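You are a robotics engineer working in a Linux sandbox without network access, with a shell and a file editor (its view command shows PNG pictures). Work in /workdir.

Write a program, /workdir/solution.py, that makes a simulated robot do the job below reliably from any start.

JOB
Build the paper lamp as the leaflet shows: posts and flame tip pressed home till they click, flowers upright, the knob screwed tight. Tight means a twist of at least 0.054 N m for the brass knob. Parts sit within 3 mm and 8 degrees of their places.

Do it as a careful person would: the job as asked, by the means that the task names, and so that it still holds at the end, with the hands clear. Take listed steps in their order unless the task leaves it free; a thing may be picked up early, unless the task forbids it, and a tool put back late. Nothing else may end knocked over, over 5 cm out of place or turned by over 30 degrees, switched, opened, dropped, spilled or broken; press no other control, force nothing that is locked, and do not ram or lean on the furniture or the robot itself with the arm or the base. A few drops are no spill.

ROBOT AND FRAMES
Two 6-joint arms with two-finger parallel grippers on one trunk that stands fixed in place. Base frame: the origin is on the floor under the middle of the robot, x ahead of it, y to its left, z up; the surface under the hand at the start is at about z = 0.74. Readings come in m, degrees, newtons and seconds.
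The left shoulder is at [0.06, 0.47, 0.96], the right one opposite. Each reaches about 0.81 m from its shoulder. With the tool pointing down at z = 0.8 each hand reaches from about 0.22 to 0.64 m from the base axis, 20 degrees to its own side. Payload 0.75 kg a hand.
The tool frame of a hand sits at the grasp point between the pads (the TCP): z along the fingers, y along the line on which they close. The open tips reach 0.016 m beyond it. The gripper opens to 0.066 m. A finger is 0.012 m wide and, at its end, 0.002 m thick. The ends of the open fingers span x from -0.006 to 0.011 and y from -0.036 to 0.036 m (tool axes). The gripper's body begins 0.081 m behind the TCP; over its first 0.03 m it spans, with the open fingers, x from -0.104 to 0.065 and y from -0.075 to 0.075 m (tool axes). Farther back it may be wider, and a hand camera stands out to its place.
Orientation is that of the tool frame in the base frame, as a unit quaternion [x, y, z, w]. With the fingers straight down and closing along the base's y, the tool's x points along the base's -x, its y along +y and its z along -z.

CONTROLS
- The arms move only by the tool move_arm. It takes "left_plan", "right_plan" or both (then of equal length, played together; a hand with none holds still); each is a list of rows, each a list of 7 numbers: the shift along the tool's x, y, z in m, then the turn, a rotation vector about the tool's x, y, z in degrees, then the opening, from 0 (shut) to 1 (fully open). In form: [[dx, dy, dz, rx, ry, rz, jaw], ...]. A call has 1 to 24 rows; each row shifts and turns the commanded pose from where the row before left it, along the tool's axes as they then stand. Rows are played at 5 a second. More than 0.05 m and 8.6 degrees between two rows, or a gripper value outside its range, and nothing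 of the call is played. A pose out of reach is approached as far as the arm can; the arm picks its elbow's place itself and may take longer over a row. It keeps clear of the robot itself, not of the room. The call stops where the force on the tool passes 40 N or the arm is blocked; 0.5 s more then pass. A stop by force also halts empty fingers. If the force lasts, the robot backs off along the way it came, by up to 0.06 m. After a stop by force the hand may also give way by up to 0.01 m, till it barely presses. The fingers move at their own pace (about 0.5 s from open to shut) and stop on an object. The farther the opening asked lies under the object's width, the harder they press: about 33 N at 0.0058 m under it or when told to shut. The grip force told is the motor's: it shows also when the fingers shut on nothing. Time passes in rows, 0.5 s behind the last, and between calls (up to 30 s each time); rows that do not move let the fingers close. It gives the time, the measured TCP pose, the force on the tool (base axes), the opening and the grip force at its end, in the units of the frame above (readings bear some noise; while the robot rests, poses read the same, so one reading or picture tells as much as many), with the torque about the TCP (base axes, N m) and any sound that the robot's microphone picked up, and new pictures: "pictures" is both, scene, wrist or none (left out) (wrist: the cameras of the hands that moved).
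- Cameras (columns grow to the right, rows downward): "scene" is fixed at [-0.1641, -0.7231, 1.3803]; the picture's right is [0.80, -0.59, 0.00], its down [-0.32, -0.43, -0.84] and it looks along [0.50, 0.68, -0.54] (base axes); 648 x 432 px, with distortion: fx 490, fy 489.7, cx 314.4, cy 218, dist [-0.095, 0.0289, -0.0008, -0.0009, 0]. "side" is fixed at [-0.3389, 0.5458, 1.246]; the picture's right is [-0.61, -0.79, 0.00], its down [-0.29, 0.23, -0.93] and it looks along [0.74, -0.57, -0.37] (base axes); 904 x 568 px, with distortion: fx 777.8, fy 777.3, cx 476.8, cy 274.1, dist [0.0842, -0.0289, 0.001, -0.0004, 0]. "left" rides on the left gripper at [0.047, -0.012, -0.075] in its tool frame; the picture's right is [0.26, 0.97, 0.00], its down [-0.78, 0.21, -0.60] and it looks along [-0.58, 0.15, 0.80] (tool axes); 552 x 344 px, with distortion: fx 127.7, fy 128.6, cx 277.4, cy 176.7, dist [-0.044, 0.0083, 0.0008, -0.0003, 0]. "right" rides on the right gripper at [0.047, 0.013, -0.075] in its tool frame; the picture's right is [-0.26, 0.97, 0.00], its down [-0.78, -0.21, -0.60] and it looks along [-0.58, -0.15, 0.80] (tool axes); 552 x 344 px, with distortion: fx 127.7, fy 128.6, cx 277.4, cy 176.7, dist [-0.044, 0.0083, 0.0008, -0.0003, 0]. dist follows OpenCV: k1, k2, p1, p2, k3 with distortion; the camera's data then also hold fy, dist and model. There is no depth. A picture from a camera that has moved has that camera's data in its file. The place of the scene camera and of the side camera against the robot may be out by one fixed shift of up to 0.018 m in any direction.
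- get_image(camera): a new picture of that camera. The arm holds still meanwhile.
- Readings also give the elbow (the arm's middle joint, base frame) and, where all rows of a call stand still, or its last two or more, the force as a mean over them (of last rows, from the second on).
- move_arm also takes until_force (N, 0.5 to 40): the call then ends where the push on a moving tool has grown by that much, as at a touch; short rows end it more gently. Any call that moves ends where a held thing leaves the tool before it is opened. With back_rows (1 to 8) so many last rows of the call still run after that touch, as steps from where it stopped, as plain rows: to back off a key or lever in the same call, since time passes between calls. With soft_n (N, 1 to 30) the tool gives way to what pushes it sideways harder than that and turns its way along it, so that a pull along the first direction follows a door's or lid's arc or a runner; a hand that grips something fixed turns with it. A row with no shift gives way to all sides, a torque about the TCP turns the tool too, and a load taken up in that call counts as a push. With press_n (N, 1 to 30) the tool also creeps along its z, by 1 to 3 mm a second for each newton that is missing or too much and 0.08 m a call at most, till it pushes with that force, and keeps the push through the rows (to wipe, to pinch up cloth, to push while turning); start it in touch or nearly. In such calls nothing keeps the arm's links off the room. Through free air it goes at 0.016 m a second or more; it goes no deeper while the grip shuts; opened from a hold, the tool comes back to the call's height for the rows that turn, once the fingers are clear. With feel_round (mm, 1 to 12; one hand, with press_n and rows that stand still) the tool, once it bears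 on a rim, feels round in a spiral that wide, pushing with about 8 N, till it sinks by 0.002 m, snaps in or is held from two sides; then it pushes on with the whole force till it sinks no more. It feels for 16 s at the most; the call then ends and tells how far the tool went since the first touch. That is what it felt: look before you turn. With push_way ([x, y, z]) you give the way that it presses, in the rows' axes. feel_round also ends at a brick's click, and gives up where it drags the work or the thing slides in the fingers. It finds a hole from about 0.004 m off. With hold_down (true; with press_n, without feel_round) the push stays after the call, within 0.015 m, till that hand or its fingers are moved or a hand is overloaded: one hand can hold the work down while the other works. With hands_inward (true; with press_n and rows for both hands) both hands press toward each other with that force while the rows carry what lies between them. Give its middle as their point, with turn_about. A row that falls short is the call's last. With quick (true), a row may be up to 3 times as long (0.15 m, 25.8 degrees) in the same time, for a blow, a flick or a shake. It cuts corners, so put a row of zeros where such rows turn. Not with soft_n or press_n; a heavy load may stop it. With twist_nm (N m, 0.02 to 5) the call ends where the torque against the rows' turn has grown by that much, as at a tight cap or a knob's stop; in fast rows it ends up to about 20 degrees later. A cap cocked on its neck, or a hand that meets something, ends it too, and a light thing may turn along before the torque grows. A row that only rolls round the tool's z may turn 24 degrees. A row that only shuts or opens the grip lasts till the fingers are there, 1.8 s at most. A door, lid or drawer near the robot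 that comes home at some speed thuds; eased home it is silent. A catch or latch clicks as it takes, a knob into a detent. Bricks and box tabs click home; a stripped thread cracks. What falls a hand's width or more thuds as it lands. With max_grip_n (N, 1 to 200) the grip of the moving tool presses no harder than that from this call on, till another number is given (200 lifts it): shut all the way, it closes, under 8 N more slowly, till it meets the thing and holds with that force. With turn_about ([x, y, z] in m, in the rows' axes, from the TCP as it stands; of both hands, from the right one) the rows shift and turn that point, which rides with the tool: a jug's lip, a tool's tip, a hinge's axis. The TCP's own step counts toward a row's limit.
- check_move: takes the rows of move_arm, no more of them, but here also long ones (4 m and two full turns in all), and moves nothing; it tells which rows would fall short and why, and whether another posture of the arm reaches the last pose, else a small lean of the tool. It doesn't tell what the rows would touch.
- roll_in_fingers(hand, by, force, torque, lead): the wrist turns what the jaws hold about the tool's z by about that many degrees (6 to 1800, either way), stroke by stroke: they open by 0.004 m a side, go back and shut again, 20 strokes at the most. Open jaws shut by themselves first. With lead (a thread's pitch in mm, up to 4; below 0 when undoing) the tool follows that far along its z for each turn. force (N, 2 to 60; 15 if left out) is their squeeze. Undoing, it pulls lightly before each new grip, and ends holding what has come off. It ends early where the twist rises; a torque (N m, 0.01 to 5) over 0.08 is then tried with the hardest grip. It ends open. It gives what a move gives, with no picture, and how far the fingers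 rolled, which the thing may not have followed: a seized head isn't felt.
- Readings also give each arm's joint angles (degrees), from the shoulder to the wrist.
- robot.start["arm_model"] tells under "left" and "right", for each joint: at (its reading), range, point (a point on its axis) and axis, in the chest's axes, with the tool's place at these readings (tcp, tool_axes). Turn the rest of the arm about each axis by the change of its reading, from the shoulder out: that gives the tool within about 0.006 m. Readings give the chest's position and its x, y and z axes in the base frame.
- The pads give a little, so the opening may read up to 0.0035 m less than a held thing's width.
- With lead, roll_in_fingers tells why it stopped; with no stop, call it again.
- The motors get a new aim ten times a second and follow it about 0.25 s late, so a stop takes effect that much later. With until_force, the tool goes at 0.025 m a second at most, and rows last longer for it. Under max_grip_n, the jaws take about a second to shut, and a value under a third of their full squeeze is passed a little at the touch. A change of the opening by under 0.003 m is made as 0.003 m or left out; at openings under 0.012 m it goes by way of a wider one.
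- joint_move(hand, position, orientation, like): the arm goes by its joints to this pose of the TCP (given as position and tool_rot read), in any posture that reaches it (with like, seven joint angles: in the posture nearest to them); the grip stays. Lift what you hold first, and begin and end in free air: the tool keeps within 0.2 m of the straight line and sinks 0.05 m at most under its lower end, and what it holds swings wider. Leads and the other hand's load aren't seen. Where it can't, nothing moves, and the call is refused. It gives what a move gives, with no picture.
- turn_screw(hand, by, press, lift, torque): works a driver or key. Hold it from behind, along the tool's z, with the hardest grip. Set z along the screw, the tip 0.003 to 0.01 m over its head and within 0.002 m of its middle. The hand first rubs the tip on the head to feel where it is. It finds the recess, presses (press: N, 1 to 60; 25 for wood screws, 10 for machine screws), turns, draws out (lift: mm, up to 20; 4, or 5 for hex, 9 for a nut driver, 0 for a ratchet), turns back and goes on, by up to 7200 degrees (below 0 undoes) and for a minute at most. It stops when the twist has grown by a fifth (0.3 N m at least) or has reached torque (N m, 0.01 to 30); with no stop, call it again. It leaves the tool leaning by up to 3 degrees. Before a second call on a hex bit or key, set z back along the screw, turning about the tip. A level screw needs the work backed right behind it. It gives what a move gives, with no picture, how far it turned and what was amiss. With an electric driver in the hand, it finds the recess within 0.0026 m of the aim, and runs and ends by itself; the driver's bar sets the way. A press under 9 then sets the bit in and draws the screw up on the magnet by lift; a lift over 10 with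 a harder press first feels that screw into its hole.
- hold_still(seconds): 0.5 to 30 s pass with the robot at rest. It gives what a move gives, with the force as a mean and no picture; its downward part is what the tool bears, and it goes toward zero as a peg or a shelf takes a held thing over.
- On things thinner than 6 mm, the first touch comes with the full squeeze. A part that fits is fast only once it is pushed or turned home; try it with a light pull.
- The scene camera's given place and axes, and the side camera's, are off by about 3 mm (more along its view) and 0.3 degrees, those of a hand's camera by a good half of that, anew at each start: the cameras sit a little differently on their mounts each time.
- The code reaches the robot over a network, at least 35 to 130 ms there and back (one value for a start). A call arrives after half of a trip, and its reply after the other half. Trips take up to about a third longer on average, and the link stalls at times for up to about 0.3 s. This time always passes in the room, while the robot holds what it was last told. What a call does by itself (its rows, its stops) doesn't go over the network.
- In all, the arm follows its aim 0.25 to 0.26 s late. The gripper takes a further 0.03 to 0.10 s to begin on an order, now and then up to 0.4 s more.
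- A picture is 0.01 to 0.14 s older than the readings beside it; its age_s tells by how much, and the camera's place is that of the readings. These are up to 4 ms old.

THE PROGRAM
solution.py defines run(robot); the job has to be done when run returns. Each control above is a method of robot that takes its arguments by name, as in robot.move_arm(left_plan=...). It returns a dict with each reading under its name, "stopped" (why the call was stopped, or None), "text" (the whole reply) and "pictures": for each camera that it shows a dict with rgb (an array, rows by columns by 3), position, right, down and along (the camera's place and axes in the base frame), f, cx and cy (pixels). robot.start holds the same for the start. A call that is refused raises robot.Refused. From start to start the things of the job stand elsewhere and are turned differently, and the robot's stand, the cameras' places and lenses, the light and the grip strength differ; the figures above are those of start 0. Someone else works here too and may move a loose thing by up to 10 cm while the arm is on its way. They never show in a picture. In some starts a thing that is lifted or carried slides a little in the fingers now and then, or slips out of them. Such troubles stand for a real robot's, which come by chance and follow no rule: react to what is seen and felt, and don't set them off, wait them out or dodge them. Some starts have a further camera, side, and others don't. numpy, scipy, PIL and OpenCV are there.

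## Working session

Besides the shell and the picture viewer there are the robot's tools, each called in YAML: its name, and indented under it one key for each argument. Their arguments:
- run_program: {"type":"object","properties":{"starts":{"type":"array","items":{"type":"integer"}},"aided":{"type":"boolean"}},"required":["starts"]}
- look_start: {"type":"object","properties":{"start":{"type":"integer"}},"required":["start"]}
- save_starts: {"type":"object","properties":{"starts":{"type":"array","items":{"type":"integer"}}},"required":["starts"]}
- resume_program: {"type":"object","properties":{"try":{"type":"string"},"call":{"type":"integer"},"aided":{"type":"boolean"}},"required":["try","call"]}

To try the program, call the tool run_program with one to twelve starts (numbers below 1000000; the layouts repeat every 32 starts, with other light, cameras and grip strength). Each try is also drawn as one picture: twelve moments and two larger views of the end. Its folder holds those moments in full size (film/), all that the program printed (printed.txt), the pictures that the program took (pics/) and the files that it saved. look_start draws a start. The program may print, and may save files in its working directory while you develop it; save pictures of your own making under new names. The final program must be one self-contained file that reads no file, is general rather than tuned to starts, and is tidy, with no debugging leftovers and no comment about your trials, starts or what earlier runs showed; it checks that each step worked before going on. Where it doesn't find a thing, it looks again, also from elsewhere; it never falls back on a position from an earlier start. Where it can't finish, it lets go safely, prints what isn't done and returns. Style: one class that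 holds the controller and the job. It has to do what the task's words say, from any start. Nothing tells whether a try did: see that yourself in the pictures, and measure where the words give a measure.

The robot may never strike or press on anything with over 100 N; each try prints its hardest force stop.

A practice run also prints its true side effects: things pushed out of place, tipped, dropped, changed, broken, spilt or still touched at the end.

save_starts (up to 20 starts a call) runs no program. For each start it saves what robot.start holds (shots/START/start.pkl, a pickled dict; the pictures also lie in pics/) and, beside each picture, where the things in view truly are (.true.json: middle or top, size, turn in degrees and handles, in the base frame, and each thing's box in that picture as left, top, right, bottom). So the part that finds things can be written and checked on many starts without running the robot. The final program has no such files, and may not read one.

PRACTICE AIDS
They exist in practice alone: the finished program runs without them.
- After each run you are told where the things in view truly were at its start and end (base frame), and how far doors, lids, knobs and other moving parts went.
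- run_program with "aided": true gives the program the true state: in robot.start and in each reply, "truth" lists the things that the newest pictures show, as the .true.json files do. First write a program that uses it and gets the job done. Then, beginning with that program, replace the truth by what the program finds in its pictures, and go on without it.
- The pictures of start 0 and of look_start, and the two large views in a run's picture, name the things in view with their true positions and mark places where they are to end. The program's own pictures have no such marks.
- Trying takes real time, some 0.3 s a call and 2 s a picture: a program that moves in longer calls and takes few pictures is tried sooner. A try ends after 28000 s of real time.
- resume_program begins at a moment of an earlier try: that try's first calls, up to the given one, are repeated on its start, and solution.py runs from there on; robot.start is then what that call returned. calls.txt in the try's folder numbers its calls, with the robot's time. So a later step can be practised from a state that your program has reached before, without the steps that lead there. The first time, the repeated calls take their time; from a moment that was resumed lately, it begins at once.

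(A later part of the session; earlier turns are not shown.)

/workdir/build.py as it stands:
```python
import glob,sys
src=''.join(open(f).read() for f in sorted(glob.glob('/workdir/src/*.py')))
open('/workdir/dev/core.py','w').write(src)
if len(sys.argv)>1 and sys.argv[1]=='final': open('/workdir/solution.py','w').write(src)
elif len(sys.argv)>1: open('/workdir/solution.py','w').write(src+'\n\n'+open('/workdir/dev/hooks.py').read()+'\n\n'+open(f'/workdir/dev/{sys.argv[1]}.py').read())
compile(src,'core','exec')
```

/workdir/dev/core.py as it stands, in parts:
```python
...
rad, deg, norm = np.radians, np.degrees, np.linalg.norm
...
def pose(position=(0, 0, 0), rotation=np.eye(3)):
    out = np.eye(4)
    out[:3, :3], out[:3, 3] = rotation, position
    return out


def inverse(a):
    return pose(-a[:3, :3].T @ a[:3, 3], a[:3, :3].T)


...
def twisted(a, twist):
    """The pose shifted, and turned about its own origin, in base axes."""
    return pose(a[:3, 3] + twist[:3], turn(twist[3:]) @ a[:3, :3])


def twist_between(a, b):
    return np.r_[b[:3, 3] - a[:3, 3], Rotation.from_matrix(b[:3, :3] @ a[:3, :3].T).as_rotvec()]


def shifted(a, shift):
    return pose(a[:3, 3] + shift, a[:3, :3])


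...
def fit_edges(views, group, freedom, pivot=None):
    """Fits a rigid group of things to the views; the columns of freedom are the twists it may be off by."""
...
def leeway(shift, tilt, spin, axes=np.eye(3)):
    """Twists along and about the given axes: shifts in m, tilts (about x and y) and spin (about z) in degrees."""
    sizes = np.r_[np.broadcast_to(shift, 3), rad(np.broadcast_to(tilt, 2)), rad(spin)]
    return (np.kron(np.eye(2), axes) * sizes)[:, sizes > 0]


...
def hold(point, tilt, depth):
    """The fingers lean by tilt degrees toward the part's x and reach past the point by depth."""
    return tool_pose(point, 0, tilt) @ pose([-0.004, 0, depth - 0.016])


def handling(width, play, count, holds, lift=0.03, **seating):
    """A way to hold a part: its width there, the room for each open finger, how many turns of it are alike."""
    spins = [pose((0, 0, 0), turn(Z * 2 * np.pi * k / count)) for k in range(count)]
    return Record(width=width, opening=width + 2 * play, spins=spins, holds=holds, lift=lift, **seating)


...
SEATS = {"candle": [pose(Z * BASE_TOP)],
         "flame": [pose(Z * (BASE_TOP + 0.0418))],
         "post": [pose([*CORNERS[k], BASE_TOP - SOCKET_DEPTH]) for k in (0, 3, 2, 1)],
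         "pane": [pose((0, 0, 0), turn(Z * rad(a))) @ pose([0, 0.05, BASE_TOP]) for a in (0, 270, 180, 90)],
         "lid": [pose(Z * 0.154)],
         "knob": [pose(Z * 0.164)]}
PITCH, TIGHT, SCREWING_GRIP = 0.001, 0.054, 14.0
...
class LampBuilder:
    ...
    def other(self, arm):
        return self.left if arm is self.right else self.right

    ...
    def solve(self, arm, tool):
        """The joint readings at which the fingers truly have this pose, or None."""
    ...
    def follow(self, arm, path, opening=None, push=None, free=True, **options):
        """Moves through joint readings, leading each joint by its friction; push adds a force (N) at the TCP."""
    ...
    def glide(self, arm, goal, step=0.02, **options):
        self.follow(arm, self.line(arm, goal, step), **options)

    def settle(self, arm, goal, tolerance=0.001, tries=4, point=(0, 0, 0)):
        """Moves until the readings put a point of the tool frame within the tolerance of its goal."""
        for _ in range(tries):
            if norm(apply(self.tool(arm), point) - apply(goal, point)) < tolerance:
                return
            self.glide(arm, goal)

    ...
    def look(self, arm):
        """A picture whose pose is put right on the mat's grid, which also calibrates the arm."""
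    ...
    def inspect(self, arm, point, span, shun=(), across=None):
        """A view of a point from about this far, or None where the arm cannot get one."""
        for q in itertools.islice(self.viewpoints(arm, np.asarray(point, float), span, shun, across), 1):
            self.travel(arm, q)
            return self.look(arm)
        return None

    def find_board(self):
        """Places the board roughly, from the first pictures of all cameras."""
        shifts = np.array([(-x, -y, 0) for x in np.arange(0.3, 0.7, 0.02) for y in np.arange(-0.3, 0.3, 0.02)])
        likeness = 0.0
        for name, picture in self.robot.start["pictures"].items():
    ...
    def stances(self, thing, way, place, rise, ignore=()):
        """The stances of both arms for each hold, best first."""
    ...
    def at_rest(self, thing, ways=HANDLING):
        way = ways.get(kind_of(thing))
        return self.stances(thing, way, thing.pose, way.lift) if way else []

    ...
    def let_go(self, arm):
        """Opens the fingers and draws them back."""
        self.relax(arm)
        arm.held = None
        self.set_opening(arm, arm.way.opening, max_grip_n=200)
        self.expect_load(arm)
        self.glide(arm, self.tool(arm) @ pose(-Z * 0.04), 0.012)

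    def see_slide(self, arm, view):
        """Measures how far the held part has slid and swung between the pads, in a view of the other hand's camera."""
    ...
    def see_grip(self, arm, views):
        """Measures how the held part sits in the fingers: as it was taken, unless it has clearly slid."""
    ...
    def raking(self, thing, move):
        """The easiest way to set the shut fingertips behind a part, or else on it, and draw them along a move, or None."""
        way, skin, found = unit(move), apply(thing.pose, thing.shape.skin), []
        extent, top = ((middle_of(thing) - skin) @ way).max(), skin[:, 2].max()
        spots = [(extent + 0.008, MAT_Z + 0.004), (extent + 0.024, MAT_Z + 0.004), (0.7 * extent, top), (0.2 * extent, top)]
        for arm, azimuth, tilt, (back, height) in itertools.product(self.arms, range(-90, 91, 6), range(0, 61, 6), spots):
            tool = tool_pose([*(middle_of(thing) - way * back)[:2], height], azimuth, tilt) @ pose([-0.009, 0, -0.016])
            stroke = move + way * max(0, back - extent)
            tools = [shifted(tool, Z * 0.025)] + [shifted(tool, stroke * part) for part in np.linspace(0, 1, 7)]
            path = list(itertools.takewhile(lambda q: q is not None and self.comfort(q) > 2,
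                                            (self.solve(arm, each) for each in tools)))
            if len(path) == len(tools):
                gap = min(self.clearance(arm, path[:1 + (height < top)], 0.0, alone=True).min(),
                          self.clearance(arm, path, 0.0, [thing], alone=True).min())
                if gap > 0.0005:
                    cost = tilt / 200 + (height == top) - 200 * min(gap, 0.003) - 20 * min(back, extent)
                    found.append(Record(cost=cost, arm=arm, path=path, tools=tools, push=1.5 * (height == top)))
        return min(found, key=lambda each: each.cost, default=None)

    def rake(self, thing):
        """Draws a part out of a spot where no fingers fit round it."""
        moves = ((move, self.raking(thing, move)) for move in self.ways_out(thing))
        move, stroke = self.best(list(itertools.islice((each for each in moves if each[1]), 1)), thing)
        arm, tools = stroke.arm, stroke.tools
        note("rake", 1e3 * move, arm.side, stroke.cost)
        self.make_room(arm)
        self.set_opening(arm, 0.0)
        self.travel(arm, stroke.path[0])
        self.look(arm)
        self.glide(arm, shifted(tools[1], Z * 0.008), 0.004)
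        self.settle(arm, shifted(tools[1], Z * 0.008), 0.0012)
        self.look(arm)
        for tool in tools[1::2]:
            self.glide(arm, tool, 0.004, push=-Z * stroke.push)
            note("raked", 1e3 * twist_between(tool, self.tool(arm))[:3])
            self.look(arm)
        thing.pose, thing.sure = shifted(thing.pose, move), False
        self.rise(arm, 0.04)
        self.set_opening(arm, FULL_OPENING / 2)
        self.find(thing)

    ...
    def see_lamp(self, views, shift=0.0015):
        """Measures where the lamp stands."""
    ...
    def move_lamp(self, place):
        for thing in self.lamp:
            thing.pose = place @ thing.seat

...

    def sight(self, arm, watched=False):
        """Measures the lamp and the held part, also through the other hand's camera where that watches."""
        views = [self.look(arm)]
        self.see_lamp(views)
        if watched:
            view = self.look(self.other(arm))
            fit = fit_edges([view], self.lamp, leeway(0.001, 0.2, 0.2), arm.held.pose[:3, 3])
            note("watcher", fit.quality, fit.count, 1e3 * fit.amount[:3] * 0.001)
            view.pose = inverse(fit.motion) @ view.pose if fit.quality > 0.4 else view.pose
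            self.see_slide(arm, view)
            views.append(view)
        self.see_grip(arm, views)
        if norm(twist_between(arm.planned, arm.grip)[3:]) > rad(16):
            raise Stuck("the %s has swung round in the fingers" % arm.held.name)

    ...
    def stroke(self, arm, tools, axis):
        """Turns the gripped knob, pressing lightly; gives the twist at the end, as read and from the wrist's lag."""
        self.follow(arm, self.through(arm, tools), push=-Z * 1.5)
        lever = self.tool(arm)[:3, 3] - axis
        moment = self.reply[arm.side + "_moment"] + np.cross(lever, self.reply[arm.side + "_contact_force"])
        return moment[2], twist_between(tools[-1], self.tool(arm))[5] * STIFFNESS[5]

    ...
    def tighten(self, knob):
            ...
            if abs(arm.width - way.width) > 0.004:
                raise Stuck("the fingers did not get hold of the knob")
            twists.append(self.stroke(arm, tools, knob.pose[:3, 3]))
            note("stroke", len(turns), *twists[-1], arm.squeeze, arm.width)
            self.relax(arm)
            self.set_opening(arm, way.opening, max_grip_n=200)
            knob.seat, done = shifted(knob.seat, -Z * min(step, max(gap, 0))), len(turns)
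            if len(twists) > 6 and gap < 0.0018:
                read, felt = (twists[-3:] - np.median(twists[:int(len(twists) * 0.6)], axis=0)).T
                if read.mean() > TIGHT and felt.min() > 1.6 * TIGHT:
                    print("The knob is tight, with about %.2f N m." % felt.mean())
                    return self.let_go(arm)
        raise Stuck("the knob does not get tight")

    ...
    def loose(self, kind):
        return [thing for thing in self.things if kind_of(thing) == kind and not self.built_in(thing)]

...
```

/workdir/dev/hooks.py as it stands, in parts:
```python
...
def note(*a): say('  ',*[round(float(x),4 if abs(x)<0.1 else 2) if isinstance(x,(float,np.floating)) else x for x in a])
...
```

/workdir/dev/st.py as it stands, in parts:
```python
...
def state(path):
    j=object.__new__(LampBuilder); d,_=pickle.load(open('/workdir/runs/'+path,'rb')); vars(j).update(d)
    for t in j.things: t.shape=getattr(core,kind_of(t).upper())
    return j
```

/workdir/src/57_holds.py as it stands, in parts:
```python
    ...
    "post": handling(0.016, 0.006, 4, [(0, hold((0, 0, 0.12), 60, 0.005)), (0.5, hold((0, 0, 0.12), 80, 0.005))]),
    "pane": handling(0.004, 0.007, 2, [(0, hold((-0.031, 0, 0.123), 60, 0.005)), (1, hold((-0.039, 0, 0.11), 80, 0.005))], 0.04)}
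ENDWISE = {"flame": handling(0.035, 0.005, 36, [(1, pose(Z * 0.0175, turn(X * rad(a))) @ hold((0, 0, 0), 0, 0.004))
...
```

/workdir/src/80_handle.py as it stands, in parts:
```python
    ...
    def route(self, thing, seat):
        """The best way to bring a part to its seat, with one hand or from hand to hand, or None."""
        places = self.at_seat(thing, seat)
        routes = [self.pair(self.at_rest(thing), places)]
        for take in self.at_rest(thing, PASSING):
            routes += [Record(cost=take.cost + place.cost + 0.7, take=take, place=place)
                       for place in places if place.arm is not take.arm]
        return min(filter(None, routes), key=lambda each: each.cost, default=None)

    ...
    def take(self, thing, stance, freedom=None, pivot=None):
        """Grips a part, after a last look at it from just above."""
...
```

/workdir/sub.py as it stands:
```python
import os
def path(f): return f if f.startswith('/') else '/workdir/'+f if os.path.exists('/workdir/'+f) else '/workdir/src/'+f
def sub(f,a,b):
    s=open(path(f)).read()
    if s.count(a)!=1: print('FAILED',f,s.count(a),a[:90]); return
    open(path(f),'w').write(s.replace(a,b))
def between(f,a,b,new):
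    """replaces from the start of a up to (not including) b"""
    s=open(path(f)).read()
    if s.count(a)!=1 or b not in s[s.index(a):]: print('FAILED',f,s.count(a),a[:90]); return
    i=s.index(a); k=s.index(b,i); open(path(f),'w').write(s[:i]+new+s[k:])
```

```bash
cd /workdir && cat > /tmp/p.py <<'E'
from sub import *
between('82_insert.py','    def sight(self','        self.see_grip(arm, views)\n        if norm(twist_between(arm.planned','''    def sight(self, arm, watched=False):
        """Measures the lamp and the held part, also through the other hand's camera where that watches."""
        views = [self.look(each) for each in (arm, self.other(arm))[:1 + watched]]
        self.see_lamp(views[-1:])
        if watched:
            own = fit_edges(views[:1], self.lamp, leeway((0.0015, 0.0015, 0.0004), 0.15, 0.75))
            self.move_lamp(own.pose if own.quality > 0.5 else self.lamp[0].pose)
            fit = fit_edges(views[1:], self.lamp, leeway(0.001, 0.2, 0.2), arm.held.pose[:3, 3])
            note("watcher", own.quality, own.count, own.amount, fit.quality, fit.count, fit.amount[:3])
            views[1].pose = inverse(fit.motion) @ views[1].pose if fit.quality > 0.4 else views[1].pose
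            self.see_slide(arm, views[1])
''')
sub('82_insert.py','''                read, felt = (twists[-3:] - np.median(twists[:int(len(twists) * 0.6)], axis=0)).T
                if read.mean() > TIGHT and felt.min() > 1.6 * TIGHT:''','''                read, felt = (twists[-2:] - np.median(twists[:int(len(twists) * 0.6)], axis=0)).T
                if read.mean() > 1.5 * TIGHT and felt.min() > 2 * TIGHT:''')
sub('80_handle.py','''        self.glide(arm, self.tool(arm) @ pose(-Z * 0.04), 0.012)
''','''        path = (self.solve(arm, self.tool(arm) @ pose(-Z * back)) for back in (0.01, 0.02, 0.03, 0.04))
        self.follow(arm, list(itertools.takewhile(lambda q: q is not None, path)))
''')
sub('80_handle.py','"""Opens the fingers and draws them back."""','"""Opens the fingers and draws them back as far as the arm reaches."""')
sub('80_handle.py','push=1.5 * (height == top)','push=4 * (height == top)')
between('80_handle.py','        self.look(arm)\n        self.glide(arm, shifted(tools[1], Z * 0.008), 0.004)','        thing.pose, thing.sure = shifted(thing.pose, move), False','''        self.look(arm)
        self.glide(arm, shifted(tools[1], Z * 0.008), 0.004)
        self.settle(arm, shifted(tools[1], Z * 0.008), 0.0012)
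        for tool in tools[1::2]:
            self.glide(arm, tool, 0.004, push=-Z * stroke.push)
            note("raked", 1e3 * twist_between(tool, self.tool(arm))[:3])
''')
E
PYTHONPATH=/workdir python3 /tmp/p.py && sed -n 26,48p src/82_insert.py && python3 build.py full && cat dev/st.py && cat > dev/t_retr.py <<'E'
from st import *
import core as C, numpy as np
b=state('031_start9/state_08.pkl')
pane=b.loose('pane')[0]
for k,seat in enumerate(C.SEATS['pane']):
  if k==0: continue
  for dx,ang in ((0,0),(-0.0037,6.7),(0.004,-6.7)):
    pane.pose=C.twisted(b.lamp[0].pose@seat,np.r_[dx,0,0,0,0,np.radians(ang)])
    out=[]
    for x in (-0.031,-0.015,0,0.012):
        for t in (15,30,45,60):
            way=C.handling(0.004,0.007,2,[(0,C.hold((x,0,0.124),t,0.004))],0.04)
            s=b.stances(pane,way,pane.pose,0.04)
            if s: out.append('%d/%d:%s%.1f'%(x*1e3,t,s[0].arm.side[0],s[0].cost))
    print(k,ang,len(b.at_rest(pane)),out)
E
cd dev && python3 t_retr.py
```

```text
        """The tool pose that has the held part this far over its seat, leaning by a rotation vector."""
        return twisted(self.lamp[0].pose @ seat, np.r_[aside, height, lean]) @ inverse(arm.grip)

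    def sight(self, arm, watched=False):
        """Measures the lamp and the held part, also through the other hand's camera where that watches."""
        views = [self.look(each) for each in (arm, self.other(arm))[:1 + watched]]
        self.see_lamp(views[-1:])
        if watched:
            own = fit_edges(views[:1], self.lamp, leeway((0.0015, 0.0015, 0.0004), 0.15, 0.75))
            self.move_lamp(own.pose if own.quality > 0.5 else self.lamp[0].pose)
            fit = fit_edges(views[1:], self.lamp, leeway(0.001, 0.2, 0.2), arm.held.pose[:3, 3])
            note("watcher", own.quality, own.count, own.amount, fit.quality, fit.count, fit.amount[:3])
            views[1].pose = inverse(fit.motion) @ views[1].pose if fit.quality > 0.4 else views[1].pose
            self.see_slide(arm, views[1])
        self.see_grip(arm, views)
        if norm(twist_between(arm.planned, arm.grip)[3:]) > rad(16):
            raise Stuck("the %s has swung round in the fingers" % arm.held.name)

    def height(self, arm, seat):
        return self.offset(arm, seat)[2]

    def lower(self, arm, seat, top, bottom, aside, lean, free):
        """Lowers the held part over its seat, from one height to another."""
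from dv import *
import core
core.note=lambda *a:None; LampBuilder.named=lambda s,k:[t for t in s.things if kind_of(t)==k]
def state(path):
    j=object.__new__(LampBuilder); d,_=pickle.load(open('/workdir/runs/'+path,'rb')); vars(j).update(d)
    for t in j.things: t.shape=getattr(core,kind_of(t).upper())
    return j
1 0 2 ['-31/45:r1.1', '-31/60:r1.1', '-15/45:l0.9', '-15/60:r1.1', '0/45:l0.6', '0/60:r1.2', '12/45:l1.2', '12/60:r1.1']
1 6.7 0 ['-15/30:l2.3', '0/45:l0.9', '0/60:r1.9', '12/45:l0.3', '12/60:r1.9']
1 -6.7 1 ['-15/45:r1.0', '0/45:r0.7', '0/60:r1.1', '12/45:r1.9', '12/60:r0.9']
2 0 6 ['-31/15:r0.9', '-31/30:r0.9', '-31/45:r0.9', '-31/60:l1.0', '-15/15:r1.2', '-15/30:r0.2', '-15/45:r0.7', '-15/60:r0.9', '0/30:r0.2', '0/45:r0.2', '0/60:r0.8', '12/30:r0.2', '12/45:r0.2', '12/60:r0.6']
2 6.7 1 ['-15/15:r0.4', '-15/30:r0.7', '0/15:r1.7', '0/30:r0.1', '0/45:r0.6', '12/30:r0.1', '12/45:r0.2']
2 -6.7 3 ['-31/15:r2.1', '-15/30:r0.2', '-15/45:l1.0', '0/30:r0.2', '0/45:r0.3', '12/30:r0.4', '12/45:r0.2', '12/60:r1.2']
3 0 6 ['-31/15:l0.7', '-31/30:r0.8', '-31/45:r0.9', '-31/60:r1.0', '-15/15:l0.1', '-15/30:r0.1', '-15/45:r0.7', '-15/60:r1.0', '0/15:l0.2', '0/30:r0.1', '0/45:r0.2', '0/60:r0.9', '12/15:l0.7', '12/30:r0.1', '12/45:r0.2', '12/60:r0.6']
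3 6.7 4 ['-31/15:r1.2', '-15/15:l0.1', '-15/30:r0.2', '-15/45:r0.9', '0/15:l0.1', '0/30:l0.1', '0/45:r0.2', '0/60:r1.0', '12/15:l0.3', '12/30:l0.1', '12/45:r0.2', '12/60:r0.8']
3 -6.7 4 ['-31/15:r0.9', '-31/30:r1.0', '-15/15:l0.2', '-15/30:r0.1', '-15/45:r0.8', '0/15:l0.7', '0/30:r0.1', '0/45:r0.2', '0/60:r1.0', '12/15:l1.6', '12/30:r0.1', '12/45:r0.2', '12/60:r0.7']
```

```bash
cd /workdir && cat > /tmp/p.py <<'E'
from sub import *
sub('57_holds.py','''    "pane": handling(0.004, 0.007, 2, [(0, hold((-0.031, 0, 0.123), 60, 0.005)), (1, hold((-0.039, 0, 0.11), 80, 0.005))], 0.04)}''',
'''    "pane": handling(0.004, 0.007, 2, [(0, hold((-0.031, 0, 0.123), 60, 0.005)), (1, hold((-0.039, 0, 0.11), 80, 0.005)),
                                       (4, hold((0, 0, 0.124), 45, 0.004))], 0.04)}''')
sub('80_handle.py','''            routes += [Record(cost=take.cost + place.cost + 0.7, take=take, place=place)
                       for place in places if place.arm is not take.arm]''','''            routes += [Record(cost=take.cost + place.cost + (4 if place.arm is take.arm else 0.7), take=take, place=place)
                       for place in places]''')
E
PYTHONPATH=/workdir python3 /tmp/p.py && python3 build.py full && cat dev/full.py && python3 -c "import solution"
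```

```text
@guarded
def run(j):
    try:
        if not globals().get('RESUME'): j.build()
        else:
            steps=[(k,s) for k,ss in SEATS.items() for s in ss]
            for n in range(len(j.lamp)-1,len(steps)):
                k,s=steps[n]
                if n==2: j.persist(j.prepare_site)
                j.persist(j.install,j.next_part(k,s),s); checkpoint(j,k)
        say('ALL DONE')
    except Stuck as e: say('GAVE UP',e,traceback.format_exc()[-600:]); print('GAVE UP',e)
    j.finish()
```

run_program:
  starts: [8,9,11,12,13,14,15,18]

```text
start 8: the program ran to its end; ended at 1370 s after 1091 calls; force stops 0; side effects: none; picture: runs/032_start8/film.png
truly, at the start (base frame, m): battery candle middle [0.391, 0.033, 0.773], turned -105.0 degrees; paper pane middle [0.485, 0.035, 0.815], turned 0.0 degrees; paper pane middle [0.485, 0.083, 0.815], turned 0.0 degrees; paper pane middle [0.485, 0.131, 0.815], turned 0.0 degrees; paper pane middle [0.485, 0.179, 0.815], turned 0.0 degrees; lattice lid middle [0.378, -0.471, 0.758], turned 62.0 degrees; flame tip middle [0.323, -0.152, 0.757], turned 127.0 degrees; grooved post middle [0.345, -0.289, 0.766], turned -144.0 degrees; grooved post middle [0.393, -0.289, 0.766], turned -144.0 degrees; grooved post middle [0.441, -0.289, 0.766], turned -144.0 degrees; grooved post middle [0.489, -0.289, 0.766], turned -144.0 degrees; brass knob middle [0.302, 0.22, 0.751], turned -104.0 degrees; lamp base middle [0.47, -0.1, 0.762], turned -90.0 degrees; grey craft board middle [0.435, -0.1, 0.758], turned -90.0 degrees; lamp leaflet middle [0.669, -0.328, 0.873], turned -90.0 degrees; calculator plus button middle [0.591, 0.01, 0.756], slid to -0.0 (shut 0.0, open 0.002)
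truly, at the end (base frame, m): battery candle middle [0.472, -0.099, 0.795], turned -145.0 degrees; paper pane middle [0.472, -0.048, 0.835], turned 180.0 degrees; paper pane middle [0.523, -0.098, 0.835], turned -90.0 degrees; paper pane middle [0.472, -0.149, 0.835], turned 180.0 degrees; paper pane middle [0.423, -0.098, 0.835], turned -90.0 degrees; lattice lid middle [0.472, -0.098, 0.912], turned 180.0 degrees; flame tip middle [0.472, -0.099, 0.83], turned 155.0 degrees; grooved post middle [0.423, -0.148, 0.834], turned 92.0 degrees; grooved post middle [0.522, -0.048, 0.834], turned 3.0 degrees; grooved post middle [0.422, -0.048, 0.834], turned 2.0 degrees; grooved post middle [0.523, -0.148, 0.834], turned 92.0 degrees; brass knob middle [0.472, -0.098, 0.924], turned 141.0 degrees; wind-up radio middle [0.5, 0.457, 0.782], turned -91.0 degrees; washers drawer middle [0.431, -0.804, 1.083], slid to 0.0 (shut 0.0, open 0.095); spares drawer middle [0.431, -0.804, 1.024], slid to 0.0 (shut 0.0, open 0.095); cells drawer middle [0.431, -0.804, 1.142], slid to -0.0 (shut 0.0, open 0.095)
truly, parts that move: calculator plus button slides from 0 (shut) to 2 (open) mm: -0 at the start, -0 to -0 on the way, -0 at the end; wind-up radio crank turns from 0 (shut) to 360 (open) degrees: -0 at the start, -0 to -0 on the way, -0 at the end; cash box right dial turns from 0 (shut) to 324 (open) degrees: 0 at the start, 0 to 0 on the way, 0 at the end; spares drawer slides from 0 (shut) to 95 (open) mm: 0 at the start, 0 to 0 on the way, 0 at the end; cash box left dial turns from 0 (shut) to 324 (open) degrees: 0 at the start, 0 to 0 on the way, 0 at the end; calculator equals button slides from 0 (shut) to 2 (open) mm: -0 at the start, -0 to -0 on the way, -0 at the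 end; washers drawer slides from 0 (shut) to 95 (open) mm: 0 at the start, 0 to 0 on the way, 0 at the end; calculator zero button slides from 0 (shut) to 2 (open) mm: -0 at the start, -0 to -0 on the way, -0 at the end
Trouble: the post 3 has swung round in the fingers.
The knob is tight, with about 0.19 N m.

start 9: the program ran to its end; ended at 360 s after 233 calls; force stops 0; side effects: none; picture: runs/032_start9/film.png
truly, at the start (base frame, m): battery candle middle [0.399, 0.042, 0.769], turned 95.0 degrees; paper pane middle [0.585, 0.185, 0.815], turned 0.0 degrees; paper pane middle [0.585, 0.233, 0.815], turned 0.0 degrees; paper pane middle [0.585, 0.281, 0.815], turned 0.0 degrees; paper pane middle [0.585, 0.329, 0.815], turned 0.0 degrees; lattice lid middle [0.48, -0.348, 0.758], turned -92.0 degrees; flame tip middle [0.586, 0.155, 0.757], turned -15.0 degrees; grooved post middle [0.445, -0.139, 0.766], turned -146.0 degrees; grooved post middle [0.493, -0.139, 0.766], turned -146.0 degrees; grooved post middle [0.541, -0.139, 0.766], turned -146.0 degrees; grooved post middle [0.589, -0.139, 0.766], turned -146.0 degrees; brass knob middle [0.403, 0.22, 0.751], turned -145.0 degrees; lamp base middle [0.57, 0.05, 0.762], turned -90.0 degrees; grey craft board middle [0.535, 0.05, 0.758], turned -90.0 degrees; right pencil drawer middle [0.592, -0.038, 0.652], slid to 0.0 (shut 0.0, open 0.3); calculator clear button middle [0.691, 0.24, 0.756], slid to -0.0 (shut 0.0, open 0.002)
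truly, at the end (base frame, m): battery candle middle [0.571, 0.049, 0.795], turned 179.0 degrees; paper pane middle [0.585, 0.185, 0.815], turned 0.0 degrees; paper pane middle [0.585, 0.233, 0.815], turned 0.0 degrees; paper pane middle [0.585, 0.281, 0.815], turned 0.0 degrees; paper pane middle [0.585, 0.329, 0.815], turned 0.0 degrees; lattice lid middle [0.48, -0.348, 0.758], turned -92.0 degrees; flame tip middle [0.58, 0.156, 0.757], turned 46.0 degrees; grooved post middle [0.445, -0.14, 0.766], turned -148.0 degrees; grooved post middle [0.493, -0.14, 0.766], turned -148.0 degrees; grooved post middle [0.541, -0.14, 0.766], turned -148.0 degrees; grooved post middle [0.589, -0.14, 0.766], turned -148.0 degrees; brass knob middle [0.403, 0.22, 0.751], turned -145.0 degrees; washers drawer middle [0.531, -0.654, 1.083], slid to 0.0 (shut 0.0, open 0.095); spares drawer middle [0.531, -0.654, 1.024], slid to 0.0 (shut 0.0, open 0.095); cells drawer middle [0.531, -0.654, 1.142], slid to -0.0 (shut 0.0, open 0.095); bunch of keys middle [0.473, 0.6, 0.743], turned -1.0 degrees
truly, parts that move: right pencil drawer slides from 0 (shut) to 300 (open) mm: 0 at the start, 0 to 0 on the way, 0 at the end; calculator clear button slides from 0 (shut) to 2 (open) mm: -0 at the start, -0 to -0 on the way, -0 at the end; top desk drawer slides from 0 (shut) to 364 (open) mm: 0 at the start, 0 to 0 on the way, 0 at the end; spares drawer slides from 0 (shut) to 95 (open) mm: 0 at the start, 0 to 0 on the way, 0 at the end; calculator plus button slides from 0 (shut) to 2 (open) mm: -0 at the start, -0 to -0 on the way, -0 at the end; washers drawer slides from 0 (shut) to 95 (open) mm: 0 at the start, 0 to 0 on the way, 0 at the end; cells drawer slides from 0 (shut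) to 95 (open) mm: -0 at the start, -0 to -0 on the way, -0 at the end; calculator equals button slides from 0 (shut) to 2 (open) mm: -0 at the start, -0 to -0 on the way, -0 at the end
Trouble: the flame is out of reach.
Trouble: the flame is out of reach.
Trouble: the flame is out of reach.
Trouble: the flame is out of reach.
Trouble: the flame is out of reach.
Trouble: the flame is out of reach.
GAVE UP the flame is out of reach

start 11: the program ran to its end; ended at 1171 s after 880 calls; force stops 0; side effects: none; picture: runs/032_start11/film.png
truly, at the start (base frame, m): battery candle middle [0.322, 0.071, 0.773], turned -134.0 degrees; paper pane middle [0.485, 0.085, 0.815], turned 0.0 degrees; paper pane middle [0.485, 0.133, 0.815], turned 0.0 degrees; paper pane middle [0.485, 0.181, 0.815], turned 0.0 degrees; paper pane middle [0.485, 0.229, 0.815], turned 0.0 degrees; lattice lid middle [0.421, -0.498, 0.757], turned -108.0 degrees; flame tip middle [0.354, -0.054, 0.757], turned -137.0 degrees; grooved post middle [0.345, -0.239, 0.766], turned -146.0 degrees; grooved post middle [0.393, -0.239, 0.766], turned -146.0 degrees; grooved post middle [0.441, -0.239, 0.766], turned -146.0 degrees; grooved post middle [0.489, -0.239, 0.766], turned -146.0 degrees; brass knob middle [0.478, 0.296, 0.759], turned -137.0 degrees; lamp base middle [0.47, -0.05, 0.762], turned -90.0 degrees; grey craft board middle [0.435, -0.05, 0.758], turned -90.0 degrees; lamp leaflet middle [0.679, -0.28, 0.873], turned -90.0 degrees; calculator plus button middle [0.591, 0.06, 0.756], slid to -0.0 (shut 0.0, open 0.002)
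truly, at the end (base frame, m): paper pane middle [0.473, 0.001, 0.835], turned -1.0 degrees; paper pane middle [0.523, -0.05, 0.835], turned -91.0 degrees; paper pane middle [0.471, -0.099, 0.835], turned 179.0 degrees; paper pane middle [0.422, -0.048, 0.835], turned -91.0 degrees; lattice lid middle [0.473, -0.049, 0.912], turned -91.0 degrees; flame tip middle [0.472, -0.048, 0.83], turned 154.0 degrees; grooved post middle [0.421, -0.098, 0.834], turned 90.0 degrees; grooved post middle [0.523, 0.0, 0.834], turned 91.0 degrees; grooved post middle [0.521, -0.1, 0.834], turned 91.0 degrees; grooved post middle [0.423, 0.002, 0.834], turned 1.0 degrees; brass knob middle [0.473, -0.049, 0.924], turned -39.0 degrees; wind-up radio crank middle [0.494, 0.485, 0.839], turned to -0.0 degrees (shut 0.0, open 360.0); bunch of keys middle [0.394, 0.513, 0.743], turned 16.0 degrees; wind-up radio mode switch middle [0.462, 0.501, 0.771], slid to 0.0 (shut 0.0, open 0.016); washers drawer middle [0.431, -0.754, 1.083], slid to 0.0 (shut 0.0, open 0.095); spares drawer middle [0.431, -0.754, 1.024], slid to 0.0 (shut 0.0, open 0.095)
truly, parts that move: calculator plus button slides from 0 (shut) to 2 (open) mm: -0 at the start, -0 to -0 on the way, -0 at the end; wind-up radio crank turns from 0 (shut) to 360 (open) degrees: -0 at the start, -0 to -0 on the way, -0 at the end; spares drawer slides from 0 (shut) to 95 (open) mm: 0 at the start, 0 to 0 on the way, 0 at the end; calculator equals button slides from 0 (shut) to 2 (open) mm: -0 at the start, -0 to -0 on the way, -0 at the end; wind-up radio mode switch slides from 0 (shut) to 16 (open) mm: 0 at the start, 0 to 0 on the way, 0 at the end; washers drawer slides from 0 (shut) to 95 (open) mm: 0 at the start, 0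 to 0 on the way, 0 at the end; calculator clear button slides from 0 (shut) to 2 (open) mm: -0 at the start, -0 to -0 on the way, -0 at the end; calculator zero button slides from 0 (shut) to 2 (open) mm: -0 at the start, -0 to -0 on the way, -0 at the end
The knob is tight, with about 0.11 N m.

start 12: the program ran to its end; ended at 1275 s after 974 calls; force stops 0; side effects: none; picture: runs/032_start12/film.png
truly, at the start (base frame, m): battery candle middle [0.351, 0.013, 0.77], turned 90.0 degrees; paper pane middle [0.535, 0.035, 0.815], turned 0.0 degrees; paper pane middle [0.535, 0.083, 0.815], turned 0.0 degrees; paper pane middle [0.535, 0.131, 0.815], turned 0.0 degrees; paper pane middle [0.535, 0.179, 0.815], turned 0.0 degrees; lattice lid middle [0.494, -0.534, 0.758], turned 132.0 degrees; flame tip middle [0.42, 0.168, 0.757], turned 61.0 degrees; grooved post middle [0.395, -0.289, 0.766], turned -148.0 degrees; grooved post middle [0.443, -0.289, 0.766], turned -148.0 degrees; grooved post middle [0.491, -0.289, 0.766], turned -148.0 degrees; grooved post middle [0.539, -0.289, 0.766], turned -148.0 degrees; brass knob middle [0.46, 0.22, 0.759], turned -131.0 degrees; grey craft board middle [0.485, -0.1, 0.758], turned -90.0 degrees; wind-up radio crank middle [0.542, 0.403, 0.839], turned to -0.0 degrees (shut 0.0, open 360.0); lamp base middle [0.52, -0.1, 0.762], turned -90.0 degrees; calculator clear button middle [0.641, 0.091, 0.756], slid to -0.0 (shut 0.0, open 0.002)
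truly, at the end (base frame, m): battery candle middle [0.518, -0.099, 0.795], turned 26.0 degrees; paper pane middle [0.519, -0.05, 0.835], turned 179.0 degrees; paper pane middle [0.569, -0.1, 0.835], turned -91.0 degrees; paper pane middle [0.518, -0.15, 0.835], turned 179.0 degrees; paper pane middle [0.469, -0.099, 0.835], turned -91.0 degrees; lattice lid middle [0.519, -0.099, 0.912], turned -1.0 degrees; flame tip middle [0.518, -0.099, 0.83], turned 90.0 degrees; grooved post middle [0.468, -0.149, 0.834], turned 90.0 degrees; grooved post middle [0.569, -0.05, 0.834], turned 0.0 degrees; grooved post middle [0.568, -0.15, 0.834], turned 88.0 degrees; grooved post middle [0.469, -0.049, 0.834], turned 1.0 degrees; brass knob middle [0.519, -0.099, 0.924], turned 44.0 degrees; bunch of keys middle [0.427, 0.474, 0.743], turned 14.0 degrees; wind-up radio crank middle [0.542, 0.403, 0.839], turned to -0.0 degrees (shut 0.0, open 360.0); wind-up radio mode switch middle [0.511, 0.421, 0.771], slid to 0.0 (shut 0.0, open 0.016); wind-up radio middle [0.549, 0.435, 0.782], turned -102.0 degrees
truly, parts that move: wind-up radio crank turns from 0 (shut) to 360 (open) degrees: -0 at the start, -0 to -0 on the way, -0 at the end; calculator clear button slides from 0 (shut) to 2 (open) mm: -0 at the start, -0 to -0 on the way, -0 at the end; calculator plus button slides from 0 (shut) to 2 (open) mm: -0 at the start, -0 to -0 on the way, -0 at the end; spares drawer slides from 0 (shut) to 95 (open) mm: 0 at the start, 0 to 0 on the way, 0 at the end; cash box left dial turns from 0 (shut) to 324 (open) degrees: 0 at the start, 0 to 0 on the way, 0 at the end; calculator equals button slides from 0 (shut) to 2 (open) mm: -0 at the start, -0 to -0 on the way, -0 at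 the end; calculator zero button slides from 0 (shut) to 2 (open) mm: -0 at the start, -0 to -0 on the way, -0 at the end; wind-up radio mode switch slides from 0 (shut) to 16 (open) mm: 0 at the start, 0 to 0 on the way, 0 at the end
The knob is tight, with about 0.12 N m.

start 13: the program ran to its end; ended at 1057 s after 822 calls; force stops 0; side effects: none; picture: runs/032_start13/film.png
truly, at the start (base frame, m): battery candle middle [0.401, -0.003, 0.773], turned -60.0 degrees; paper pane middle [0.535, 0.185, 0.815], turned 0.0 degrees; paper pane middle [0.535, 0.233, 0.815], turned 0.0 degrees; paper pane middle [0.535, 0.281, 0.815], turned 0.0 degrees; paper pane middle [0.535, 0.329, 0.815], turned 0.0 degrees; lattice lid middle [0.482, -0.368, 0.758], turned -64.0 degrees; flame tip middle [0.421, 0.085, 0.757], turned -50.0 degrees; grooved post middle [0.395, -0.139, 0.766], turned -145.0 degrees; grooved post middle [0.443, -0.139, 0.766], turned -145.0 degrees; grooved post middle [0.491, -0.139, 0.766], turned -145.0 degrees; grooved post middle [0.539, -0.139, 0.766], turned -145.0 degrees; brass knob middle [0.438, 0.406, 0.759], turned -46.0 degrees; grey craft board middle [0.485, 0.05, 0.758], turned -90.0 degrees; lamp base middle [0.52, 0.05, 0.762], turned -90.0 degrees; calculator equals button middle [0.641, 0.187, 0.756], slid to -0.0 (shut 0.0, open 0.002); calculator zero button middle [0.641, 0.214, 0.756], slid to -0.0 (shut 0.0, open 0.002)
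truly, at the end (base frame, m): battery candle middle [0.427, 0.047, 0.795], turned -19.0 degrees; paper pane middle [0.425, 0.097, 0.835], turned 2.0 degrees; paper pane middle [0.478, 0.049, 0.835], turned -87.0 degrees; paper pane middle [0.429, -0.003, 0.835], turned -178.0 degrees; paper pane middle [0.378, 0.045, 0.835], turned -88.0 degrees; lattice lid middle [0.427, 0.047, 0.912], turned -88.0 degrees; flame tip middle [0.428, 0.047, 0.83], turned -169.0 degrees; grooved post middle [0.48, -0.001, 0.834], turned 92.0 degrees; grooved post middle [0.38, -0.005, 0.834], turned 4.0 degrees; grooved post middle [0.475, 0.099, 0.834], turned 94.0 degrees; grooved post middle [0.375, 0.095, 0.834], turned 5.0 degrees; brass knob middle [0.427, 0.047, 0.924], turned -48.0 degrees; washers drawer middle [0.481, -0.654, 1.083], slid to 0.0 (shut 0.0, open 0.095); spares drawer middle [0.481, -0.654, 1.024], slid to 0.0 (shut 0.0, open 0.095); cells drawer middle [0.481, -0.654, 1.142], slid to -0.0 (shut 0.0, open 0.095); folded glasses middle [0.449, -0.56, 0.761], turned 27.0 degrees
truly, parts that move: calculator equals button slides from 0 (shut) to 2 (open) mm: -0 at the start, -0 to -0 on the way, -0 at the end; calculator zero button slides from 0 (shut) to 2 (open) mm: -0 at the start, -0 to -0 on the way, -0 at the end; wind-up radio crank turns from 0 (shut) to 360 (open) degrees: -0 at the start, -0 to -0 on the way, -0 at the end; wind-up radio mode switch slides from 0 (shut) to 16 (open) mm: 0 at the start, 0 to 0 on the way, 0 at the end; right pencil drawer slides from 0 (shut) to 300 (open) mm: 0 at the start, 0 to 0 on the way, 0 at the end; top desk drawer slides from 0 (shut) to 364 (open) mm: 0 at the start, 0 to 0 on the way, 0 at the end; spares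 drawer slides from 0 (shut) to 95 (open) mm: 0 at the start, 0 to 0 on the way, 0 at the end; calculator plus button slides from 0 (shut) to 2 (open) mm: -0 at the start, -0 to -0 on the way, -0 at the end
The knob is tight, with about 0.23 N m.

start 14: the program ran to its end; ended at 1334 s after 1104 calls; force stops 0; side effects: none; picture: runs/032_start14/film.png
truly, at the start (base frame, m): battery candle middle [0.31, 0.079, 0.773], turned 41.0 degrees; paper pane middle [0.435, 0.135, 0.815], turned 0.0 degrees; paper pane middle [0.435, 0.183, 0.815], turned 0.0 degrees; paper pane middle [0.435, 0.231, 0.815], turned 0.0 degrees; paper pane middle [0.435, 0.279, 0.815], turned 0.0 degrees; lattice lid middle [0.429, -0.436, 0.758], turned 9.0 degrees; flame tip middle [0.339, 0.252, 0.757], turned -89.0 degrees; grooved post middle [0.295, -0.189, 0.766], turned -149.0 degrees; grooved post middle [0.343, -0.189, 0.766], turned -149.0 degrees; grooved post middle [0.391, -0.189, 0.766], turned -149.0 degrees; grooved post middle [0.439, -0.189, 0.766], turned -149.0 degrees; brass knob middle [0.317, 0.0, 0.759], turned 122.0 degrees; wind-up radio crank middle [0.44, 0.553, 0.839], turned to -0.0 degrees (shut 0.0, open 360.0); lamp base middle [0.42, 0.0, 0.762], turned -90.0 degrees; fifty yen coin middle [0.555, 0.348, 0.745], turned -31.0 degrees; fifty yen coin middle [0.561, 0.312, 0.745], turned 141.0 degrees
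truly, at the end (base frame, m): battery candle middle [0.42, 0.012, 0.795], turned 80.0 degrees; paper pane middle [0.419, 0.062, 0.835], turned -1.0 degrees; paper pane middle [0.469, 0.011, 0.835], turned -91.0 degrees; paper pane middle [0.418, -0.038, 0.835], turned 179.0 degrees; paper pane middle [0.369, 0.012, 0.835], turned -91.0 degrees; lattice lid middle [0.419, 0.011, 0.912], turned -1.0 degrees; flame tip middle [0.42, 0.012, 0.83], turned -133.0 degrees; grooved post middle [0.368, -0.038, 0.834], turned 1.0 degrees; grooved post middle [0.469, 0.061, 0.834], turned 91.0 degrees; grooved post middle [0.468, -0.039, 0.834], turned 92.0 degrees; grooved post middle [0.369, 0.062, 0.834], turned 2.0 degrees; brass knob middle [0.419, 0.011, 0.924], turned -179.0 degrees; washers drawer middle [0.381, -0.704, 1.083], slid to 0.0 (shut 0.0, open 0.095); spares drawer middle [0.381, -0.704, 1.024], slid to 0.0 (shut 0.0, open 0.095); cells drawer middle [0.381, -0.704, 1.142], slid to -0.0 (shut 0.0, open 0.095); folded glasses middle [0.371, -0.612, 0.761], turned 10.0 degrees
truly, parts that move: wind-up radio crank turns from 0 (shut) to 360 (open) degrees: -0 at the start, -0 to -0 on the way, -0 at the end; spares drawer slides from 0 (shut) to 95 (open) mm: 0 at the start, 0 to 0 on the way, 0 at the end; cash box left dial turns from 0 (shut) to 324 (open) degrees: 0 at the start, 0 to 0 on the way, 0 at the end; calculator plus button slides from 0 (shut) to 2 (open) mm: -0 at the start, -0 to -0 on the way, -0 at the end; calculator equals button slides from 0 (shut) to 2 (open) mm: -0 at the start, -0 to -0 on the way, -0 at the end; washers drawer slides from 0 (shut) to 95 (open) mm: 0 at the start, 0 to 0 on the way, 0 at the end; cells drawer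 slides from 0 (shut) to 95 (open) mm: -0 at the start, -0 to -0 on the way, -0 at the end; calculator zero button slides from 0 (shut) to 2 (open) mm: -0 at the start, -0 to -0 on the way, -0 at the end
Trouble: the post 4 has swung round in the fingers.
Trouble: the post 4 has swung round in the fingers.
The knob is tight, with about 0.28 N m.

start 15: the program ran to its end; ended at 1154 s after 877 calls; force stops 0; side effects: none; picture: runs/032_start15/film.png
truly, at the start (base frame, m): battery candle middle [0.316, -0.136, 0.773], turned -136.0 degrees; paper pane middle [0.485, 0.035, 0.815], turned 0.0 degrees; paper pane middle [0.485, 0.083, 0.815], turned 0.0 degrees; paper pane middle [0.485, 0.131, 0.815], turned 0.0 degrees; paper pane middle [0.485, 0.179, 0.815], turned 0.0 degrees; lattice lid middle [0.474, -0.522, 0.758], turned 67.0 degrees; flame tip middle [0.325, -0.026, 0.757], turned -88.0 degrees; grooved post middle [0.345, -0.289, 0.766], turned -149.0 degrees; grooved post middle [0.393, -0.289, 0.766], turned -149.0 degrees; grooved post middle [0.441, -0.289, 0.766], turned -149.0 degrees; grooved post middle [0.489, -0.289, 0.766], turned -149.0 degrees; brass knob middle [0.406, 0.0, 0.759], turned 117.0 degrees; grey craft board middle [0.435, -0.1, 0.758], turned -90.0 degrees; lamp base middle [0.47, -0.1, 0.762], turned -90.0 degrees; calculator zero button middle [0.591, 0.064, 0.756], slid to -0.0 (shut 0.0, open 0.002); calculator equals button middle [0.591, 0.037, 0.756], slid to -0.0 (shut 0.0, open 0.002)
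truly, at the end (base frame, m): battery candle middle [0.468, -0.095, 0.795], turned -99.0 degrees; paper pane middle [0.471, -0.046, 0.835], turned 176.0 degrees; paper pane middle [0.519, -0.098, 0.835], turned -94.0 degrees; paper pane middle [0.465, -0.146, 0.835], turned 177.0 degrees; paper pane middle [0.419, -0.092, 0.835], turned -93.0 degrees; lattice lid middle [0.469, -0.095, 0.912], turned -4.0 degrees; flame tip middle [0.468, -0.095, 0.83], turned 171.0 degrees; grooved post middle [0.416, -0.142, 0.834], turned 88.0 degrees; grooved post middle [0.521, -0.048, 0.834], turned 89.0 degrees; grooved post middle [0.421, -0.042, 0.834], turned 0.0 degrees; grooved post middle [0.516, -0.148, 0.834], turned 89.0 degrees; brass knob middle [0.469, -0.095, 0.924], turned 93.0 degrees; wind-up radio middle [0.503, 0.477, 0.782], turned -76.0 degrees; washers drawer middle [0.431, -0.804, 1.083], slid to 0.0 (shut 0.0, open 0.095); spares drawer middle [0.431, -0.804, 1.024], slid to 0.0 (shut 0.0, open 0.095); cells drawer middle [0.431, -0.804, 1.142], slid to -0.0 (shut 0.0, open 0.095)
truly, parts that move: calculator zero button slides from 0 (shut) to 2 (open) mm: -0 at the start, -0 to -0 on the way, -0 at the end; calculator equals button slides from 0 (shut) to 2 (open) mm: -0 at the start, -0 to -0 on the way, -0 at the end; right pencil drawer slides from 0 (shut) to 300 (open) mm: 0 at the start, 0 to 0 on the way, 0 at the end; spares drawer slides from 0 (shut) to 95 (open) mm: 0 at the start, 0 to 0 on the way, 0 at the end; calculator plus button slides from 0 (shut) to 2 (open) mm: -0 at the start, -0 to -0 on the way, -0 at the end; washers drawer slides from 0 (shut) to 95 (open) mm: 0 at the start, 0 to 0 on the way, 0 at the end; calculator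 clear button slides from 0 (shut) to 2 (open) mm: -0 at the start, -0 to -0 on the way, -0 at the end; wind-up radio crank turns from 0 (shut) to 360 (open) degrees: -0 at the start, -0 to -0 on the way, -0 at the end
The knob is tight, with about 0.16 N m.

start 18: the program ran to its end; ended at 375 s after 367 calls; force stops 0; side effects: none; picture: runs/032_start18/film.png
truly, at the start (base frame, m): battery candle middle [0.351, -0.006, 0.773], turned -14.0 degrees; paper pane middle [0.485, 0.085, 0.815], turned 0.0 degrees; paper pane middle [0.485, 0.133, 0.815], turned 0.0 degrees; paper pane middle [0.485, 0.181, 0.815], turned 0.0 degrees; paper pane middle [0.485, 0.229, 0.815], turned 0.0 degrees; lattice lid middle [0.478, -0.449, 0.758], turned -14.0 degrees; flame tip middle [0.297, -0.007, 0.748], turned -141.0 degrees; grooved post middle [0.345, -0.239, 0.766], turned -149.0 degrees; grooved post middle [0.393, -0.239, 0.766], turned -149.0 degrees; grooved post middle [0.441, -0.239, 0.766], turned -149.0 degrees; grooved post middle [0.489, -0.239, 0.766], turned -149.0 degrees; brass knob middle [0.395, 0.213, 0.759], turned -124.0 degrees; grey craft board middle [0.435, -0.05, 0.758], turned -90.0 degrees; calculator clear button middle [0.591, 0.14, 0.756], slid to -0.0 (shut 0.0, open 0.002); lamp base middle [0.47, -0.05, 0.762], turned -90.0 degrees; calculator zero button middle [0.591, 0.113, 0.756], slid to -0.0 (shut 0.0, open 0.002)
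truly, at the end (base frame, m): battery candle middle [0.47, -0.05, 0.795], turned -92.0 degrees; paper pane middle [0.485, 0.085, 0.815], turned 0.0 degrees; paper pane middle [0.485, 0.133, 0.815], turned 0.0 degrees; paper pane middle [0.485, 0.181, 0.815], turned 0.0 degrees; paper pane middle [0.485, 0.229, 0.815], turned 0.0 degrees; lattice lid middle [0.478, -0.449, 0.758], turned -14.0 degrees; flame tip middle [0.477, -0.044, 0.832], turned -49.0 degrees; grooved post middle [0.345, -0.24, 0.766], turned -152.0 degrees; grooved post middle [0.393, -0.24, 0.766], turned -152.0 degrees; grooved post middle [0.441, -0.24, 0.766], turned -152.0 degrees; grooved post middle [0.489, -0.24, 0.766], turned -152.0 degrees; brass knob middle [0.395, 0.213, 0.759], turned -125.0 degrees; wind-up radio mode switch middle [0.479, 0.492, 0.771], slid to 0.0 (shut 0.0, open 0.016); washers drawer middle [0.431, -0.754, 1.083], slid to 0.0 (shut 0.0, open 0.095); spares drawer middle [0.431, -0.754, 1.024], slid to 0.0 (shut 0.0, open 0.095); wind-up radio middle [0.508, 0.52, 0.782], turned -78.0 degrees
truly, parts that move: calculator clear button slides from 0 (shut) to 2 (open) mm: -0 at the start, -0 to -0 on the way, -0 at the end; calculator zero button slides from 0 (shut) to 2 (open) mm: -0 at the start, -0 to -0 on the way, -0 at the end; wind-up radio crank turns from 0 (shut) to 360 (open) degrees: -0 at the start, -0 to -0 on the way, -0 at the end; spares drawer slides from 0 (shut) to 95 (open) mm: 0 at the start, 0 to 0 on the way, 0 at the end; top desk drawer slides from 0 (shut) to 364 (open) mm: 0 at the start, 0 to 0 on the way, 0 at the end; cash box left dial turns from 0 (shut) to 324 (open) degrees: 0 at the start, 0 to 0 on the way, 0 at the end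; calculator plus button slides from 0 (shut) to 2 (open) mm: -0 at the start, -0 to -0 on the way, -0 at the end; calculator equals button slides from 0 (shut) to 2 (open) mm: -0 at the start, -0 to -0 on the way, -0 at the end
Trouble: the flame does not find its peg.
Trouble: the flame does not find its peg.
Trouble: the flame does not find its peg.
Trouble: the fingers did not get hold of the flame.
Trouble: the fingers did not get hold of the flame.
Trouble: the fingers did not get hold of the flame.
GAVE UP the fingers did not get hold of the flame
```

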